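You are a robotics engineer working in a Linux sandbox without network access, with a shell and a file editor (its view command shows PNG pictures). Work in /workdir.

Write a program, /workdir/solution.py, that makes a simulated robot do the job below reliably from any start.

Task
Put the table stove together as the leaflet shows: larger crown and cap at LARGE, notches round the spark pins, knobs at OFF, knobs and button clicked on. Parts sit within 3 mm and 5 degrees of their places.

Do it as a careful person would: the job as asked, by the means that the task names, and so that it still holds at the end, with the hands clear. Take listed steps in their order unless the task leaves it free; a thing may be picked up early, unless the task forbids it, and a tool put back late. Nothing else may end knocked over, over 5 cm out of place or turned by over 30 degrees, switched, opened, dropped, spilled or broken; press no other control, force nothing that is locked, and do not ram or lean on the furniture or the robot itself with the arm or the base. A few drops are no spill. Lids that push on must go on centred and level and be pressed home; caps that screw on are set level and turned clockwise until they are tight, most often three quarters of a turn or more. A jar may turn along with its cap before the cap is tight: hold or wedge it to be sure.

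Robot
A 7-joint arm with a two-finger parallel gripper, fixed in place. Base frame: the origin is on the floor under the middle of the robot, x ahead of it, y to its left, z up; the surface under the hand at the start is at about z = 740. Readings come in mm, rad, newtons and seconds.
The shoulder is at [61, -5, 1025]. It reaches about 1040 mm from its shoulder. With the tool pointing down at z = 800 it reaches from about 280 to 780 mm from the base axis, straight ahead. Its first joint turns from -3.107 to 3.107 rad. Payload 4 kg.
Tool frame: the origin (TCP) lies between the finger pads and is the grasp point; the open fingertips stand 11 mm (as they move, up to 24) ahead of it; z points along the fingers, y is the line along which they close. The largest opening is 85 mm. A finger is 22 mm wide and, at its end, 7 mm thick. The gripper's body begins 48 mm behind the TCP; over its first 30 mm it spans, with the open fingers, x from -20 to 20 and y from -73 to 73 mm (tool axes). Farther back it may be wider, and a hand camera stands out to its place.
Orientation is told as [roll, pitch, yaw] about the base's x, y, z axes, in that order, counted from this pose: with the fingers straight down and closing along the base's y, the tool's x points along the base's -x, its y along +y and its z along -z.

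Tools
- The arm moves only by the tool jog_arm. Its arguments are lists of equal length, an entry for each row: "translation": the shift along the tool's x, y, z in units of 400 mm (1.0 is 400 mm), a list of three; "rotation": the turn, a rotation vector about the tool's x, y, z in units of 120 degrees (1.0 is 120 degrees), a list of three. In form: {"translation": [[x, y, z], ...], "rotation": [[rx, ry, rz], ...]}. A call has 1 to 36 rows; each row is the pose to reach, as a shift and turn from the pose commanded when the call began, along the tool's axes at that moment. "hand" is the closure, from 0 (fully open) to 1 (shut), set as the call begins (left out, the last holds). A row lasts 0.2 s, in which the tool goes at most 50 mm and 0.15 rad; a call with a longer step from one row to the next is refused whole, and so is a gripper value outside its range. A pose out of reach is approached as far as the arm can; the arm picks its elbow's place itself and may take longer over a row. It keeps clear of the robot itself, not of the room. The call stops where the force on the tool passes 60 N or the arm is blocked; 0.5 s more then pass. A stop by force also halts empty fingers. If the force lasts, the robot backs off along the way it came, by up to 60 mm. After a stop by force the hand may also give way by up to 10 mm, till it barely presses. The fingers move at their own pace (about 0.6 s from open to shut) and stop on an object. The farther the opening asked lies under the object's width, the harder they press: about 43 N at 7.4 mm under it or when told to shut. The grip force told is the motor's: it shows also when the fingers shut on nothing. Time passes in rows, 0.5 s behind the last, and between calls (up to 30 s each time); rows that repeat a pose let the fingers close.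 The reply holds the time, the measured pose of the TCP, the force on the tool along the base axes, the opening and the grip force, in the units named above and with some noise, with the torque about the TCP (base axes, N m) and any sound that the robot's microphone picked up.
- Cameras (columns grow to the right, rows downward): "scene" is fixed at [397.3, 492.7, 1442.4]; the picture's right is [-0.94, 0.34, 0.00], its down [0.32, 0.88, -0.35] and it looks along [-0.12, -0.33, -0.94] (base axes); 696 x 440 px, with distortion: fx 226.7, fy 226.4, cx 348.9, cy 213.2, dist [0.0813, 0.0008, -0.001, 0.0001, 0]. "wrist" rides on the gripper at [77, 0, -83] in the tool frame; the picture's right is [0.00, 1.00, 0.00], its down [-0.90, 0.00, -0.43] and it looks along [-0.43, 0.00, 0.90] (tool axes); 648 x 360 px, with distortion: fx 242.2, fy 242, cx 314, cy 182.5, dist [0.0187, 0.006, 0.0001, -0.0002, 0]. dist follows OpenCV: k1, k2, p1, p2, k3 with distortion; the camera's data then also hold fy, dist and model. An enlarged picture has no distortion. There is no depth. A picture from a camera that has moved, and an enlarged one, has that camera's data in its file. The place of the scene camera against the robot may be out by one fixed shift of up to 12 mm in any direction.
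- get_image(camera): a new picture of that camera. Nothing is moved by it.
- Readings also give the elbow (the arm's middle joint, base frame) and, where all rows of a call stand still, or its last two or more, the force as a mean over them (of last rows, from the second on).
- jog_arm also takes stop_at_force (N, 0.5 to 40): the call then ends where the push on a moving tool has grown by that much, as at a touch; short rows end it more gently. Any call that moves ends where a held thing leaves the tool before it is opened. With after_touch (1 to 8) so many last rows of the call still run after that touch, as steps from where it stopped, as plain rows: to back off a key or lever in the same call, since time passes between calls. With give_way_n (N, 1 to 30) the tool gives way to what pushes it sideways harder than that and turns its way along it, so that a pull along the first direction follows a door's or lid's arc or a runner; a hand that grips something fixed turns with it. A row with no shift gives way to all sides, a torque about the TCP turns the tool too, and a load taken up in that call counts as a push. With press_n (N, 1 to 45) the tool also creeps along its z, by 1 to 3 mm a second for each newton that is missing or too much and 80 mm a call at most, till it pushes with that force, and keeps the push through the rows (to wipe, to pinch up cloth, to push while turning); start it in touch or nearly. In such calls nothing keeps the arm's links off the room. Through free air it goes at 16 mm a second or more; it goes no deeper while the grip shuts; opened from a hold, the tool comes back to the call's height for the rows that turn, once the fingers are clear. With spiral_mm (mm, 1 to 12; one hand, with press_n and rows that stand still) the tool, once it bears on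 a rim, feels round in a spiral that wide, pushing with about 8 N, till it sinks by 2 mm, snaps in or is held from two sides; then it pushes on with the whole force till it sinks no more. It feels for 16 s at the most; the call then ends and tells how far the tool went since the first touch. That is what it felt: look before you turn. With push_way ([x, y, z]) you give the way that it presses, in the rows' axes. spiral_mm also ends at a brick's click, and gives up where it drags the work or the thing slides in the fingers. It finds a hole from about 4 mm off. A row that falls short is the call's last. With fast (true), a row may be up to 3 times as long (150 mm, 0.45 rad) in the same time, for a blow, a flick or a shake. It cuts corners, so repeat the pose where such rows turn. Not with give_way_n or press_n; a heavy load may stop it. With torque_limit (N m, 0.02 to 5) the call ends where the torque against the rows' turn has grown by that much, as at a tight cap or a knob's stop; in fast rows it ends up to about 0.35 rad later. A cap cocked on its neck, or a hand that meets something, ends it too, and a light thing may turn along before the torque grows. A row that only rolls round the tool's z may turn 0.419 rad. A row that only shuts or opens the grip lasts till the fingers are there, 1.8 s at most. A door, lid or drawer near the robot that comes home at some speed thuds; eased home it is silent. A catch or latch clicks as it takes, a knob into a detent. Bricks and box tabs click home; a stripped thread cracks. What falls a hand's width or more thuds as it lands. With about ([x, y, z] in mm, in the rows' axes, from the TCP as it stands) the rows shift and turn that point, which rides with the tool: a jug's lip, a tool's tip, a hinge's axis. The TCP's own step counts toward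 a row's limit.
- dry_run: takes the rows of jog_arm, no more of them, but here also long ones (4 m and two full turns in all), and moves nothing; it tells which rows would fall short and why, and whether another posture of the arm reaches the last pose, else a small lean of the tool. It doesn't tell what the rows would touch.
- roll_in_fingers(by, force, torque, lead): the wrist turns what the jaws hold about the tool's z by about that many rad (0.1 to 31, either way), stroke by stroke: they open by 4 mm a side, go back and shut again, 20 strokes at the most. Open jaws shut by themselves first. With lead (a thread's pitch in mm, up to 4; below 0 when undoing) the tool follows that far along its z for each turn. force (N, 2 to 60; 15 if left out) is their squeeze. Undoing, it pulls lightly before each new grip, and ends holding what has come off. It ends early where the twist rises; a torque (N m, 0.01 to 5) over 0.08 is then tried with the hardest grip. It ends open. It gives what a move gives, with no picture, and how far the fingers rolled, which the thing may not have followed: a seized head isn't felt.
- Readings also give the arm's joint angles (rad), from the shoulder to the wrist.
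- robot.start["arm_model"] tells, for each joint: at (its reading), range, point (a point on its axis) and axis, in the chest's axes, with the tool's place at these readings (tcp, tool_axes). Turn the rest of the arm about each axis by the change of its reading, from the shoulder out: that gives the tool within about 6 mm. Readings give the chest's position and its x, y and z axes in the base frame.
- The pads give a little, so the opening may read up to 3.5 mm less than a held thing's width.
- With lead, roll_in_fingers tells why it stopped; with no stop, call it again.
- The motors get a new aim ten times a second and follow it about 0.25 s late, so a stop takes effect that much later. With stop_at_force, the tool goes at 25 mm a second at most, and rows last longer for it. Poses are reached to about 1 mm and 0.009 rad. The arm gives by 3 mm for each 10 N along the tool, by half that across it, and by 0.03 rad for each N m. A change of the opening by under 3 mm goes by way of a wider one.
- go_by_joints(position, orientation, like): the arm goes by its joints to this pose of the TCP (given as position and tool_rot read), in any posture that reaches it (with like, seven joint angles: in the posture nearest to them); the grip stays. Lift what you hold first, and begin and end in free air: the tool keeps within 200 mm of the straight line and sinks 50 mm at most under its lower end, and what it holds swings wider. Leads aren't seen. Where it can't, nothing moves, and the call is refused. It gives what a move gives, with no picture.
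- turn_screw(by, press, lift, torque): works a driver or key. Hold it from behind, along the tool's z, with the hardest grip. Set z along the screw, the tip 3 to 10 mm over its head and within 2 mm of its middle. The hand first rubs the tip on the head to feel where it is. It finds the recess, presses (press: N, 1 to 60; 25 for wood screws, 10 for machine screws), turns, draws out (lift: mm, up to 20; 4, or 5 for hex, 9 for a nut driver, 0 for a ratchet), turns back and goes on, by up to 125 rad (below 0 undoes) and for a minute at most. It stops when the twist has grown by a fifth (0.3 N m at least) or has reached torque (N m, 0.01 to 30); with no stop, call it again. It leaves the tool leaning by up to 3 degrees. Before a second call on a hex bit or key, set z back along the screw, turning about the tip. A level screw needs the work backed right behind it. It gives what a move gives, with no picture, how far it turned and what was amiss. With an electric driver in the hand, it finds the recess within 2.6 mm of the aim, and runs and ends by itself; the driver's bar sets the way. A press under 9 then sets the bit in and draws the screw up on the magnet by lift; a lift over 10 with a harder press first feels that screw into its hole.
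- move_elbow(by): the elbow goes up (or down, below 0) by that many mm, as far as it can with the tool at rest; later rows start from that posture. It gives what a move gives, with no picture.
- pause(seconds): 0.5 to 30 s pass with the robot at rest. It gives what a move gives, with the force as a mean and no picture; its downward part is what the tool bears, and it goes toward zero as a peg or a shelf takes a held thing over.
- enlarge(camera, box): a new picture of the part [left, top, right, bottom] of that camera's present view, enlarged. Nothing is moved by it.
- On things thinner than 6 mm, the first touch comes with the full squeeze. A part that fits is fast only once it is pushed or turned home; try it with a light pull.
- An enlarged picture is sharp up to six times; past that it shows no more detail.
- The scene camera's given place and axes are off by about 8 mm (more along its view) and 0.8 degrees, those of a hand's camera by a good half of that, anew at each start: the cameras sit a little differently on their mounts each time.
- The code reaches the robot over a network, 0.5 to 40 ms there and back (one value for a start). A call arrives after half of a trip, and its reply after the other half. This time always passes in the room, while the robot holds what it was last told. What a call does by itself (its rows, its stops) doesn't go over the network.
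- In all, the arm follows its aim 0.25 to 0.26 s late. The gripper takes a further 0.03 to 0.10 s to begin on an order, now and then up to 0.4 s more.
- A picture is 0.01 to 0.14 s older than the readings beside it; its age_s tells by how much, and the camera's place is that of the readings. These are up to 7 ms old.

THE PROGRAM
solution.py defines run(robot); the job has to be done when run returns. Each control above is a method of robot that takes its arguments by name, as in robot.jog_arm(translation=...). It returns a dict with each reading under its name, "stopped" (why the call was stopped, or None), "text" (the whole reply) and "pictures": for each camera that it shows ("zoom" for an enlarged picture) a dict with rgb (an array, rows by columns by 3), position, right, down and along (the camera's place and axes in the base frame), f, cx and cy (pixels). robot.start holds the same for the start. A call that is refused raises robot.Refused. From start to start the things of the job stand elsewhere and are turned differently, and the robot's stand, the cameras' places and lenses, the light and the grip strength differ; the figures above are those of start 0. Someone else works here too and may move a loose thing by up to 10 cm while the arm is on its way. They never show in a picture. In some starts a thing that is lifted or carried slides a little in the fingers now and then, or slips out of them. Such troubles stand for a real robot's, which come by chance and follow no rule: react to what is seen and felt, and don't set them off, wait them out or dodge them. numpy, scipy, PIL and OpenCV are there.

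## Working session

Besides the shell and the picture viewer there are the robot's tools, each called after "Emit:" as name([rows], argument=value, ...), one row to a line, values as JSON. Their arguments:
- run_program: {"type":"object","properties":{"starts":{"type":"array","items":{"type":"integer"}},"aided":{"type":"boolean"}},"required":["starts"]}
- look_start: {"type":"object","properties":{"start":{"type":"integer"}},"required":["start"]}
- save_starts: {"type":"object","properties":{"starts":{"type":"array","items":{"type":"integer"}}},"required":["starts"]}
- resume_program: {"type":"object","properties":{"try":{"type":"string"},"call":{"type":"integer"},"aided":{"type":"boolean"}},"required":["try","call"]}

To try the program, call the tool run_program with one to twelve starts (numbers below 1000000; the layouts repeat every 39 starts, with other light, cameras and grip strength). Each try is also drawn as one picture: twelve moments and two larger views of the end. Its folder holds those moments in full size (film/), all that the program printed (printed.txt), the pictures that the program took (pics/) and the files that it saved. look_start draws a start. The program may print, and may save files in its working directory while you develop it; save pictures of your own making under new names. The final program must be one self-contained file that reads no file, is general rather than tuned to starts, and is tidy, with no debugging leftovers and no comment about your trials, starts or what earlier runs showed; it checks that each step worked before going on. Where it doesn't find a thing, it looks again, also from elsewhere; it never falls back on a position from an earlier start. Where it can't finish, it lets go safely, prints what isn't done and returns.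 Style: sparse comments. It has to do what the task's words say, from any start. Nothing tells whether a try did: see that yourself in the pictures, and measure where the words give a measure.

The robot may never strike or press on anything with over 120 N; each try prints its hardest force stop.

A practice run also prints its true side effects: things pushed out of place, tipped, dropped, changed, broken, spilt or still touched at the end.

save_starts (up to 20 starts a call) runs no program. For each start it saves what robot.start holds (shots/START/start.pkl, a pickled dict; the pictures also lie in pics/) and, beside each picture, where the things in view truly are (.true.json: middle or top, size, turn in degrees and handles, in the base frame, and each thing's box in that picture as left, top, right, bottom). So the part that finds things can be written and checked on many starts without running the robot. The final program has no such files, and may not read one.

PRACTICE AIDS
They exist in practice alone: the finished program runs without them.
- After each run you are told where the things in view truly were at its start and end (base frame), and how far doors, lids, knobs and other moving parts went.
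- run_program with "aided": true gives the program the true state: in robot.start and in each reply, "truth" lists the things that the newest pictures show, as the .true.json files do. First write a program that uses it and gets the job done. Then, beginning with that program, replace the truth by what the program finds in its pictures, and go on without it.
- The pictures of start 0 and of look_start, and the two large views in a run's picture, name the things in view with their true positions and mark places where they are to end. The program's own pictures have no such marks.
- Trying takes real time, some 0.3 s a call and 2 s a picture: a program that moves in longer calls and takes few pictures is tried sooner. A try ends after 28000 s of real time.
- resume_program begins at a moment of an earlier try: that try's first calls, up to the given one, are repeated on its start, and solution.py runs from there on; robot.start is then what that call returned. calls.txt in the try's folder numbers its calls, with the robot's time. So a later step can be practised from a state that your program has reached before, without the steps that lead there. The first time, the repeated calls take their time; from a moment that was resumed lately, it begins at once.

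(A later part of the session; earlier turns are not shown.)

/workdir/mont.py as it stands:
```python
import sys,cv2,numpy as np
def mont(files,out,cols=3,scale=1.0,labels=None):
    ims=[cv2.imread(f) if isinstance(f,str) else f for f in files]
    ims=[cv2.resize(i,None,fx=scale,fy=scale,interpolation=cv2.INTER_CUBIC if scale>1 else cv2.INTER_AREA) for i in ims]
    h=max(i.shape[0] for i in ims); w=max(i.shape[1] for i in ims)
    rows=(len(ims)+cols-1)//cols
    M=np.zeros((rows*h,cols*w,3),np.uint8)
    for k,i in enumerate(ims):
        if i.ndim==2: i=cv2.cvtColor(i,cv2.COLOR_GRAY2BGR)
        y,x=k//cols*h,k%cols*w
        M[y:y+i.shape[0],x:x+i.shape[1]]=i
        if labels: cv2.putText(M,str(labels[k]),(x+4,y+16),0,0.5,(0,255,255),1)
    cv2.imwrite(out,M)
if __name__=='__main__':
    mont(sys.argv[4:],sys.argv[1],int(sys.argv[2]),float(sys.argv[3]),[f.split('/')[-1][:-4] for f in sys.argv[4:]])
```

Emit:
run_program(starts=[3,1,2,4])

```text
start 3: the program ran to its end; ended at 187 s after 129 calls; force stops 0; side effects: none; picture: runs/019_start3/film.png
truly, at the start (base frame, mm): table stove middle [460.0, -21.0, 780.0], turned -91.0 degrees; drip pan middle [361.0, 450.0, 751.0], turned -90.0 degrees; large notched crown middle [722.0, 277.0, 750.0], turned -146.0 degrees; large flame cap middle [477.0, 258.0, 750.0], turned -164.0 degrees; square pan support middle [552.0, 507.0, 766.0], turned -103.0 degrees; knob bezel middle [405.0, 270.0, 753.0], turned -90.0 degrees; drip pan middle [361.0, -490.0, 751.0], turned -90.0 degrees; small notched crown middle [577.0, -289.0, 754.0], turned 10.0 degrees; small flame cap middle [493.0, -317.0, 750.0], turned -90.0 degrees; square pan support middle [541.0, -515.0, 766.0], turned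 -74.0 degrees; knob bezel middle [405.0, -310.0, 753.0], turned -90.0 degrees; pointer knob middle [420.0, 330.0, 756.0], turned -120.0 degrees; pointer knob middle [342.0, -321.0, 756.0], turned -116.0 degrees; spark button middle [418.0, -354.0, 751.0], turned 156.0 degrees; stove leaflet middle [779.0, -116.0, 873.0], turned -88.0 degrees; large burner tray middle [465.0, 375.0, 745.0], turned -90.0 degrees
truly, at the end (base frame, mm): table stove middle [460.0, -21.0, 780.0], turned -91.0 degrees; drip pan middle [361.0, -490.0, 751.0], turned -90.0 degrees; small notched crown middle [577.0, -289.0, 754.0], turned 10.0 degrees; small flame cap middle [493.0, -317.0, 750.0], turned -90.0 degrees; square pan support middle [543.0, -516.0, 766.0], turned -75.0 degrees; knob bezel middle [405.0, -310.0, 753.0], turned -90.0 degrees; pointer knob middle [342.0, -320.0, 756.0], turned -116.0 degrees; spark button middle [418.0, -354.0, 751.0], turned 156.0 degrees; small burner tray middle [464.0, -414.0, 745.0], turned -90.0 degrees; striped cloth middle [752.0, -595.0, 763.0]; stove leaflet middle [779.0, -116.0, 873.0], turned -88.0 degrees
30 30.4 47.8 23.1 [-0.  -0.1 -0.1] [-0.1  0.1 -0.1] [-0.1  0.2 -0.1]
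32 31.8 48.0 22.7 [ 0.  -0.1 -0.1] [-0.1  0.2 -0.1] [-0.2  0.4 -0.1]
33.5 32.8 48.2 22.9 [-0.  -0.  -0.1] [-0.3  0.6 -0.1] [-0.3  0.6 -0.1]
35 34.8 47.9 23.1 [-0.  -0.  -0.1] [-0.8  1.7 -0.5] [-4.8  2.7 -2.8]

start 1: the program ran to its end; ended at 179 s after 130 calls; force stops 0; side effects: none; picture: runs/019_start1/film.png
truly, at the start (base frame, mm): table stove middle [478.0, 81.0, 780.0], turned -90.0 degrees; drip pan middle [361.0, 550.0, 751.0], turned -90.0 degrees; large notched crown middle [620.0, 362.0, 754.0], turned -165.0 degrees; large flame cap middle [493.0, 377.0, 750.0], turned -90.0 degrees; square pan support middle [541.0, 527.0, 767.0], turned -90.0 degrees; knob bezel middle [405.0, 370.0, 753.0], turned -90.0 degrees; drip pan middle [349.0, -394.0, 751.0], turned -150.0 degrees; small notched crown middle [668.0, -224.0, 750.0], turned 8.0 degrees; small flame cap middle [490.0, -194.0, 750.0], turned 142.0 degrees; square pan support middle [553.0, -443.0, 766.0], turned -178.0 degrees; knob bezel middle [405.0, -210.0, 753.0], turned -90.0 degrees; pointer knob middle [333.0, 415.0, 756.0], turned 65.0 degrees; pointer knob middle [324.0, -207.0, 756.0], turned 19.0 degrees; spark button middle [311.0, -278.0, 751.0], turned -164.0 degrees; small burner tray middle [465.0, -315.0, 745.0], turned -90.0 degrees
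truly, at the end (base frame, mm): table stove middle [478.0, 81.0, 780.0], turned -90.0 degrees; drip pan middle [361.0, 550.0, 751.0], turned -90.0 degrees; large notched crown middle [620.0, 362.0, 754.0], turned -165.0 degrees; large flame cap middle [493.0, 377.0, 750.0], turned -90.0 degrees; square pan support middle [541.0, 527.0, 767.0], turned -90.0 degrees; knob bezel middle [405.0, 370.0, 753.0], turned -90.0 degrees; drip pan middle [350.0, -394.0, 751.0], turned -150.0 degrees; small notched crown middle [668.0, -224.0, 750.0], turned 8.0 degrees; small flame cap middle [491.0, -194.0, 750.0], turned 142.0 degrees; square pan support middle [555.0, -441.0, 766.0], turned -177.0 degrees; knob bezel middle [406.0, -210.0, 753.0], turned -90.0 degrees; pointer knob middle [333.0, 415.0, 756.0], turned 65.0 degrees; pointer knob middle [325.0, -207.0, 756.0], turned 19.0 degrees; spark button middle [312.0, -278.0, 751.0], turned -164.0 degrees; small burner tray middle [465.0, -315.0, 745.0], turned -90.0 degrees; striped cloth middle [752.0, -495.0, 763.0]
30 30.0 48.0 43.5 [-0.1 -0.1  0. ] [-0.1 -0.1  0. ] [-0.1 -0.1  0. ]
32 31.4 47.8 43.9 [-0.  -0.  -0.1] [ 0. -0. -0.] [ 0. -0. -0.]
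33.5 32.4 48.0 43.9 [ 0.  -0.  -0.1] [-0.  -0.  -0.1] [-0.  -0.  -0.1]
35 35.1 48.1 42.8 [-0.  -0.  -0.1] [-0.  -0.  -0.1] [-0.   0.  -0.1]

start 2: the program ran to its end; ended at 179 s after 130 calls; force stops 0; side effects: none; picture: runs/019_start2/film.png
truly, at the start (base frame, mm): table stove middle [460.0, 30.0, 780.0], turned -90.0 degrees; drip pan middle [373.0, 509.0, 751.0], turned -178.0 degrees; large notched crown middle [585.0, 327.0, 754.0], turned 145.0 degrees; large flame cap middle [493.0, 327.0, 750.0], turned -90.0 degrees; square pan support middle [541.0, 477.0, 767.0], turned -90.0 degrees; knob bezel middle [405.0, 320.0, 753.0], turned -90.0 degrees; drip pan middle [361.0, -440.0, 751.0], turned -90.0 degrees; small notched crown middle [590.0, -236.0, 754.0], turned 28.0 degrees; small flame cap middle [493.0, -267.0, 750.0], turned -90.0 degrees; square pan support middle [541.0, -417.0, 767.0], turned -90.0 degrees; knob bezel middle [405.0, -260.0, 753.0], turned -90.0 degrees; pointer knob middle [346.0, 383.0, 756.0], turned 61.0 degrees; pointer knob middle [328.0, -276.0, 756.0], turned -50.0 degrees; spark button middle [412.0, -348.0, 751.0], turned 157.0 degrees; small burner tray middle [465.0, -365.0, 745.0], turned -90.0 degrees
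truly, at the end (base frame, mm): table stove middle [460.0, 30.0, 780.0], turned -90.0 degrees; drip pan middle [373.0, 509.0, 751.0], turned -178.0 degrees; large notched crown middle [585.0, 327.0, 754.0], turned 145.0 degrees; large flame cap middle [493.0, 327.0, 750.0], turned -90.0 degrees; square pan support middle [541.0, 477.0, 767.0], turned -90.0 degrees; knob bezel middle [405.0, 320.0, 753.0], turned -90.0 degrees; drip pan middle [361.0, -440.0, 751.0], turned -90.0 degrees; small notched crown middle [590.0, -236.0, 754.0], turned 28.0 degrees; small flame cap middle [493.0, -267.0, 750.0], turned -90.0 degrees; square pan support middle [540.0, -418.0, 767.0], turned -90.0 degrees; knob bezel middle [405.0, -260.0, 753.0], turned -90.0 degrees; pointer knob middle [346.0, 383.0, 756.0], turned 61.0 degrees; pointer knob middle [328.0, -276.0, 756.0], turned -50.0 degrees; spark button middle [412.0, -348.0, 751.0], turned 157.0 degrees; small burner tray middle [465.0, -365.0, 745.0], turned -90.0 degrees; striped cloth middle [752.0, -545.0, 763.0]
30 28.8 48.0 33.6 [-0.1 -0.1 -0.1] [-0.1 -0.1 -0.1] [-0.1 -0.1 -0.1]
32 33.4 48.2 34.1 [-0.  -0.1 -0.1] [-0.  -0.1 -0.1] [-0.  -0.1 -0.1]
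33.5 33.1 48.1 33.0 [ 0.  -0.1 -0.2] [ 0.  -0.1 -0.1] [ 0.  -0.1 -0.2]
35 36.3 48.0 34.6 [-0.1 -0.  -0.1] [-0.1  0.1 -0.1] [-0.1  0.1 -0.1]

start 4: the program ran to its end; ended at 177 s after 129 calls; force stops 0; side effects: none; picture: runs/019_start4/film.png
truly, at the start (base frame, mm): table stove middle [410.0, 80.0, 780.0], turned -90.0 degrees; drip pan middle [304.0, 475.0, 751.0], turned 91.0 degrees; large notched crown middle [636.0, 385.0, 750.0], turned 154.0 degrees; large flame cap middle [443.0, 377.0, 750.0], turned -90.0 degrees; square pan support middle [491.0, 527.0, 767.0], turned -90.0 degrees; knob bezel middle [355.0, 370.0, 753.0], turned -90.0 degrees; drip pan middle [311.0, -390.0, 751.0], turned -90.0 degrees; small notched crown middle [626.0, -177.0, 750.0], turned -34.0 degrees; small flame cap middle [447.0, -194.0, 750.0], turned 138.0 degrees; square pan support middle [491.0, -367.0, 767.0], turned -90.0 degrees; knob bezel middle [355.0, -210.0, 753.0], turned -90.0 degrees; pointer knob middle [293.0, 378.0, 756.0], turned -67.0 degrees; pointer knob middle [299.0, -219.0, 756.0], turned 118.0 degrees; spark button middle [380.0, -297.0, 751.0], turned -137.0 degrees
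truly, at the end (base frame, mm): table stove middle [410.0, 80.0, 780.0], turned -90.0 degrees; drip pan middle [304.0, 475.0, 751.0], turned 91.0 degrees; large notched crown middle [636.0, 385.0, 750.0], turned 154.0 degrees; large flame cap middle [443.0, 377.0, 750.0], turned -90.0 degrees; square pan support middle [491.0, 527.0, 767.0], turned -90.0 degrees; knob bezel middle [355.0, 370.0, 753.0], turned -90.0 degrees; drip pan middle [311.0, -390.0, 751.0], turned -90.0 degrees; small notched crown middle [626.0, -177.0, 750.0], turned -34.0 degrees; small flame cap middle [447.0, -194.0, 750.0], turned 138.0 degrees; square pan support middle [491.0, -366.0, 767.0], turned -90.0 degrees; knob bezel middle [355.0, -210.0, 753.0], turned -90.0 degrees; pointer knob middle [293.0, 378.0, 756.0], turned -67.0 degrees; pointer knob middle [299.0, -219.0, 756.0], turned 118.0 degrees; spark button middle [380.0, -297.0, 751.0], turned -137.0 degrees; small burner tray middle [415.0, -315.0, 745.0], turned -90.0 degrees; striped cloth middle [702.0, -495.0, 763.0]
30 29.4 47.9 26.4 [ 0.  -0.1 -0. ] [-0.  -0.1 -0. ] [-0.  -0.1 -0. ]
32 31.7 47.6 26.1 [ 0.  -0.  -0.1] [ 0. -0. -0.] [-0. -0. -0.]
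33.5 34.5 48.0 25.2 [-0. -0. -0.] [-0. -0. -0.] [-0. -0. -0.]
35 35.0 48.0 26.0 [-0.1  0.  -0.2] [-0.1  0.2 -0.2] [-0.1  0.3 -0.2]
```

```bash
cd /workdir; python3 mont.py v/m1.png 2 1 runs/017_start2/f0050* runs/017_start2/f0053* runs/017_start2/f0059* runs/017_start4/f0054* runs/016_start0/f0130* runs/016_start0/f0135* runs/016_start0/f0145* runs/016_start0/f0153*; python3 mont.py v/m2.png 2 1 runs/016_start0/f0237* runs/016_start0/f0239* runs/016_start0/f0242* runs/016_start0/f0249* runs/016_start0/f0264* runs/016_start0/f0284* runs/016_start0/f0204* runs/016_start0/f0112*
```

```text
(no output)
```

View /workdir/v/m1.png

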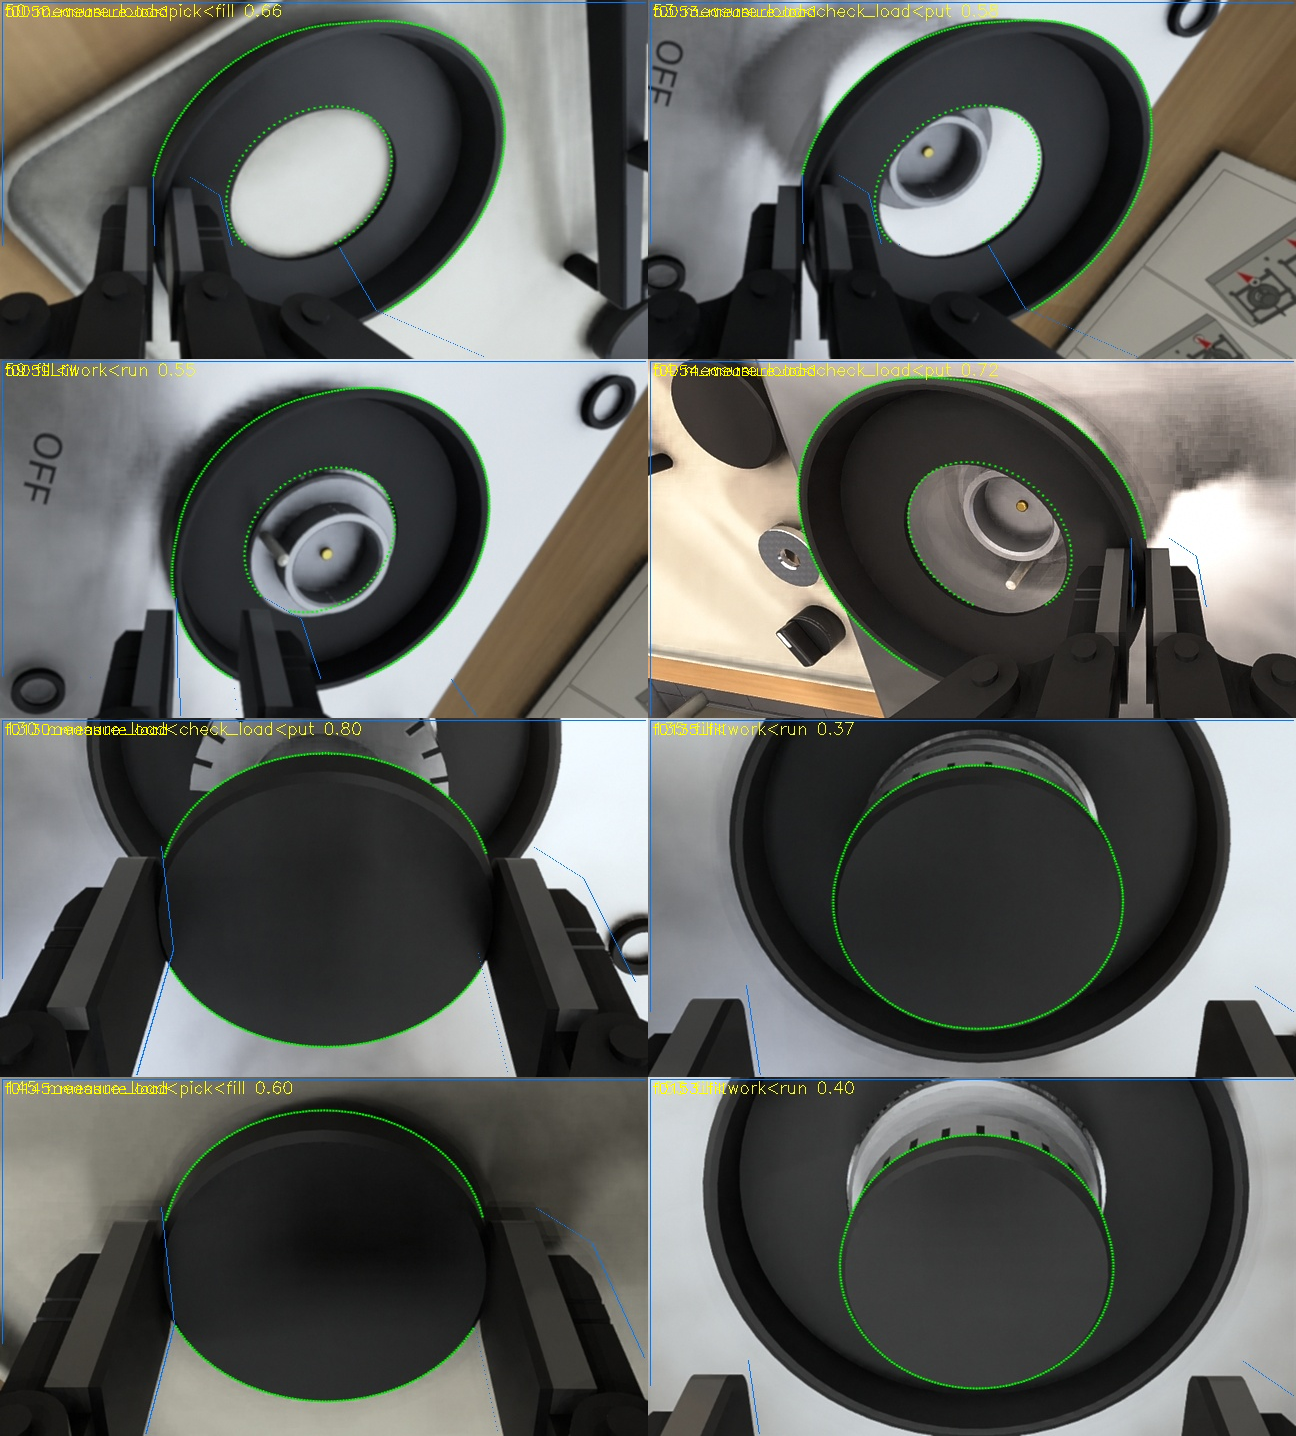

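View /workdir/v/m2.png

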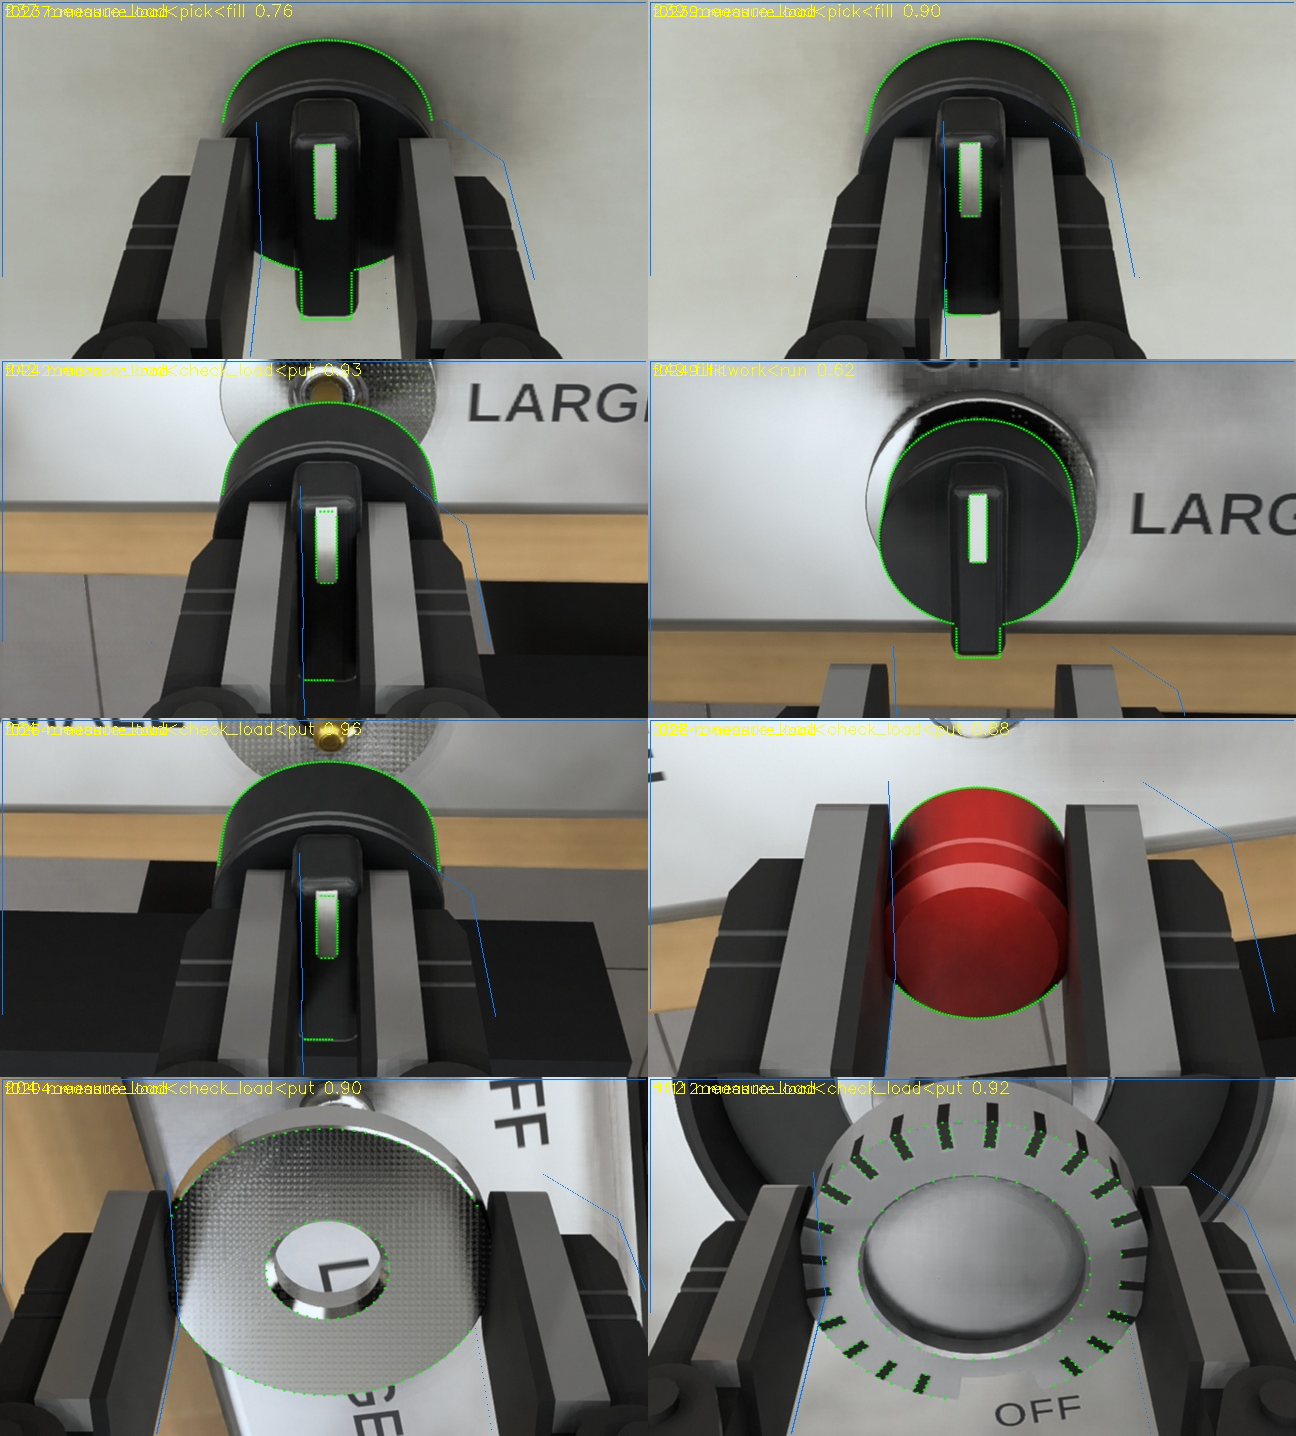

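```bash
cd /workdir; ls; wc -l src/*; cat build.sh; cat src/a_arm.py
```

```text
ba1.py
base.py
build.sh
data.py
dev.py
kin.py
mont.py
old
pics
runs
shots
solution.py
src
start0
t1.py
t10.py
t11.py
t12.py
t13.py
t14.py
t2.py
t3.py
t4.py
t5.py
t6.py
t7.py
t8.py
t9.py
tab2.py
v
vis0.py
  278 src/a_arm.py
  272 src/b_view.py
   74 src/c_stove.py
  226 src/d_parts.py
  142 src/e_world.py
  258 src/f_job.py
   53 src/x_collect.py
   45 src/x_dev.py
   20 src/x_exp.py
   16 src/x_log.py
 1384 total
#!/bin/bash
cd /workdir; cat src/[a-h]_*.py ${@} > solution.py; python3 -c "import ast;ast.parse(open('solution.py').read())"; wc -l solution.py
"""Puts the table stove together: drip pans, crowns, caps, pan supports, bezels, knobs, button.

Lengths are in mm and angles in rad. A pose is a 4 x 4 matrix in the base frame. A part's frame
lies in the middle of its underside; the stove's lies on its top plate, with y toward the back.
"""
import itertools
import math

import cv2
import numpy as np
from scipy.optimize import least_squares
from scipy.spatial.transform import Rotation


class Trouble(Exception):
    """A step did not go as planned."""


# ---------------------------------------------------------------- geometry

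def wrap(angle, period=2 * math.pi):
    return (angle + period / 2) % period - period / 2


def length(vector):
    return float(np.linalg.norm(vector))


def shift(x=0.0, y=0.0, z=0.0):
    pose = np.eye(4)
    pose[:3, 3] = x, y, z
    return pose


def turn(x=0.0, y=0.0, z=0.0):
    pose = np.eye(4)
    pose[:3, :3] = cv2.Rodrigues(np.array([x, y, z], float))[0]
    return pose


def step(six):
    return shift(*six[:3]) @ turn(*six[3:6])


def difference(a, b):
    """Shift and rotation vector that lead from pose a to pose b, in a's axes."""
    d = np.linalg.inv(a) @ b
    return np.r_[d[:3, 3], Rotation.from_matrix(d[:3, :3]).as_rotvec()]


def carry(pose, points):
    return np.asarray(points, float) @ pose[:3, :3].T + pose[:3, 3]


def local(pose, points):
    return (np.asarray(points, float) - pose[:3, 3]) @ pose[:3, :3]


def heading(pose):
    return math.atan2(pose[1, 0], pose[0, 0])


def lean(pose):
    return math.acos(np.clip(pose[2, 2], -1, 1))


def raised(pose, height):
    return shift(z=height) @ pose


def circle(radius, z, count=48):
    angles = np.arange(count) * 2 * math.pi / count
    return np.c_[radius * np.cos(angles), radius * np.sin(angles), np.full(count, float(z))]


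def box(xs, ys, zs):
    return np.array(list(itertools.product(xs, ys, zs)), float)


class Block:
    """An upright obstacle with rounded corners, hollow if it has a wall."""

    def __init__(self, pose, half, top, rounding=None, wall=None):
        self.pose, self.half, self.top, self.wall = pose, np.broadcast_to(half, 2), top, wall
        self.rounding = min(self.half) if rounding is None else rounding

    def gap(self, points):
        """How far the points are from it. Heights are known better, and so count more."""
        points = local(self.pose, points)
        x, y = (np.abs(points[..., k]) - self.half[k] + self.rounding for k in (0, 1))
        side = np.hypot(np.maximum(x, 0), np.maximum(y, 0)) + np.minimum(np.maximum(x, y), 0) - self.rounding
        if self.wall:
            side = np.maximum(side, -side - self.wall)
        return np.maximum(side, 2.5 * (points[..., 2] - self.top))


# ---------------------------------------------------------------- arm

SHOULDER = np.array([60.0, 0.0, 1024.8])
UPPER_ARM, FOREARM, HAND = 420.8, 314.3, 309.6
NEAREST, FARTHEST = 253.0, 724.0
DOWN = turn(x=math.pi)
CAMERA = np.array([77.0, 0.0, -83.0])
FULL_OPENING = 85.0


def fingertip(opening):
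    """How far the fingertips stand ahead of the TCP."""
    return math.sqrt(57.15 ** 2 - (opening / 2 - 4.9) ** 2) - 32.04


def hand_points(width, opening):
    """Points on the hand's surface in the tool frame, open around a thing of that width."""
    y, z = opening / 2, fingertip(width)
    side = np.r_[box(np.linspace(-11, 11, 5), (y, y + 3.5, y + 7), (z,)),
                 box((-11, 11), (y, y + 7), z - np.array([5, 10, 17, 25, 38])),
                 box((-8, -4, 0, 4, 8), (y + 14,), (z - 5,)), box((-8, 8), (y + 10,), (z - 3,)),
                 box((-8, 8), (y + 14,), (z - 20, z - 38)),
                 box((-20, 0, 20), (y, y + 16, y + 32), (z - 42,)), box((-20, 20), (0, 37, 73), (-60,)),
                 box((60, 100), (0, 20), (-65, -115)), box((-65,), (0, 20), (-85, -130)), box((80,), (25,), (-160,))]
    return np.concatenate([side, side * [1, -1, 1]] + [circle(48, z, 8) for z in (-75, -150, -230, -310)])


def wrist_of(tool):
    return tool[:3, 3] - HAND * tool[:3, 2] - SHOULDER


def azimuth(point):
    return math.atan2(point[1] - SHOULDER[1], point[0] - SHOULDER[0])


def posture(tool):
    """Joint angles with the elbow up."""
    wrist = wrist_of(tool)
    span = length(wrist)
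    swing = math.atan2(wrist[1], wrist[0])
    bend = math.acos(np.clip((span ** 2 - UPPER_ARM ** 2 - FOREARM ** 2) / (2 * UPPER_ARM * FOREARM), -1, 1))
    lift = math.acos(wrist[2] / span) - math.atan2(FOREARM * math.sin(bend), UPPER_ARM + FOREARM * math.cos(bend))
    m = turn(y=-lift - bend) @ turn(z=-swing) @ tool @ turn(z=math.pi)
    return np.array([swing, lift, 0.0, bend, -math.atan2(m[1, 2], m[0, 2]),
                     math.acos(np.clip(m[2, 2], -1, 1)), -math.atan2(m[2, 1], -m[2, 0])])


def reach_at(height):
    """How near and how far out the wrist may be at that height over the shoulder.

    The upper arm keeps leaning forward: past the upright, the shoulder would wind itself up.
    """
    elbow = UPPER_ARM * np.array([math.sin(0.13), math.cos(0.13)])
    near = max(math.sqrt(max(NEAREST ** 2 - height ** 2, 0)),
               elbow[0] + math.sqrt(max(FOREARM ** 2 - (elbow[1] - height) ** 2, 0)))
    return near, math.sqrt(max(FARTHEST ** 2 - height ** 2, 0))


def reachable(tool):
    wrist = wrist_of(tool)
    near, far = reach_at(wrist[2])
    if not near <= length(wrist[:2]) <= far:
        return False
    q = posture(tool)
    return abs(q[4]) < 1.3 and 0.17 < q[5] < 1.97 and abs(q[6]) < 2.65


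def within_reach(tool):
    """The pose, moved toward or away from the robot as far as the reach demands."""
    wrist = wrist_of(tool)
    near, far = reach_at(wrist[2])
    radius = length(wrist[:2])
    return shift(*wrist[:2] * (np.clip(radius, near - 5, far + 5) / radius - 1)) @ tool


def spin_and_tilt(tool):
    """The tool's turn about the vertical, counted from outward, and its tilt in its own axes."""
    axis = np.cross([0, 0, -1], tool[:3, 2])
    tilt = axis / max(length(axis), 1e-9) * math.acos(np.clip(-tool[2, 2], -1, 1))
    plumb = turn(*-tilt) @ tool
    return wrap(heading(plumb) - azimuth(tool[:3, 3])), tilt @ plumb[:3, :3]


class Arm:
    """Moves the tool to poses in the base frame.

    Rows count from the commanded pose, which no reading tells and which the arm meets only to
    about a millimetre, so it is tracked here with a Kalman filter.
    """
    SCATTER = np.diag([0.6 ** 2] * 3 + [0.002 ** 2] * 3)

    def __init__(self, robot):
        self.robot = robot
        self.sounds = []
        self.read(robot.start)
        self.forget()

    def read(self, reply):
        self.pose = shift(*reply['position'])
        self.pose[:3, :3] = Rotation.from_euler('xyz', reply['tool_rot']).as_matrix() @ np.diag([-1, 1, -1])
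        self.joints = np.array(reply['joint angles'])
        self.opening = reply['opening']
        self.force = np.array(reply.get('mean force', reply['contact_force']))
        self.stopped = reply.get('stopped')
        self.short = 'out of reach' in reply['text']
        self.sounds += [word for word in str(reply.get('heard', '')).replace(',', ' ').split()]
        return reply

    def forget(self):
        self.aim, self.doubt = self.pose.copy(), self.SCATTER.copy()

    def track(self, aim):
        way = aim[:3, 3] - self.aim[:3, 3]
        moved = np.abs(difference(self.aim, aim)).max() > 1e-6
        self.aim = aim
        if not moved or length(self.force) > 8:
            return
        spread = np.eye(6)
        spread[:3, 3:] = np.cross(way, np.eye(3))
        self.doubt = spread @ self.doubt @ spread.T + self.SCATTER * (0.01 + length(way) / 1000)
        gain = self.doubt @ np.linalg.inv(self.doubt + self.SCATTER)
        error = difference(aim, self.pose).reshape(2, 3) @ aim[:3, :3].T
        change = gain @ error.ravel()
        self.aim = aim @ step((change.reshape(2, 3) @ aim[:3, :3]).ravel())
        self.doubt = self.doubt - gain @ self.doubt

    def follow(self, poses, **options):
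        """Runs through the poses; returns whether the last one was reached."""
        while poses:
            rows = np.array([difference(self.aim, pose) for pose in poses[:36]])
            rows /= [400] * 3 + [math.radians(120)] * 3
            count = max(1, np.cumprod(np.abs(rows).max(1) < 0.99).sum())
            self.read(self.robot.jog_arm(translation=rows[:count, :3].tolist(),
                                         rotation=rows[:count, 3:].tolist(), **options))
            if self.stopped or self.short or 'press_n' in options:
                self.forget()
                return False
            self.track(poses[count - 1])
            poses = poses[count:]
        return True

    def line(self, goal, pace=35.0, rest=0, **options):
        way = difference(self.aim, goal)
        count = max(1, math.ceil(length(way[:3]) / pace), math.ceil(length(way[3:]) / 0.12))
        poses = [self.aim @ step(way * k / count) for k in range(1, count + 1)]
        return self.follow(poses + poses[-1:] * rest, **options)

    def route(self, goals):
        """Poses on a way through the goals that never turns the wrist through its stop."""
        poses, start = [], self.aim
        spin, tilt = spin_and_tilt(start)
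        spin = self.joints[6] + wrap(spin - self.joints[6])
        for goal in goals:
            goal_spin, goal_tilt = spin_and_tilt(goal)
            for t in np.linspace(0, 1, 100):
                point = start[:3, 3] * (1 - t) + goal[:3, 3] * t
                facing = azimuth(point) + spin * (1 - t) + goal_spin * t
                poses.append(within_reach(shift(*point) @ turn(z=facing) @ DOWN
                                          @ turn(*tilt * (1 - t) + goal_tilt * t)))
            start, spin, tilt = goal, goal_spin, goal_tilt
        rows = [self.aim]
        for pose, following in zip(poses, poses[1:]):
            way = difference(rows[-1], following)
            if length(way[:3]) > 36 or length(way[3:]) > 0.12:
                rows.append(pose)
        return rows[1:] + poses[-1:]

    def sweep(self, goals):
        """Goes through free air by way of the goals."""
        rows = self.route(goals)
        if not self.follow(rows + rows[-1:]):
            raise Trouble(f'the arm was stopped on its way: {self.stopped or "out of reach"}')

    def settle(self, goal):
        """Goes to the goal by the joints, into the posture with the elbow up."""
        angles = Rotation.from_matrix(goal[:3, :3] @ np.diag([-1, 1, -1])).as_euler('xyz')
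        self.read(self.robot.go_by_joints(position=goal[:3, 3].tolist(), orientation=angles.tolist(),
                                          like=posture(goal).tolist()))
        self.forget()

    def grip(self, opening):
        self.follow([self.aim] * 4, hand=float(np.clip(1 - opening / FULL_OPENING, 0, 1)))
```

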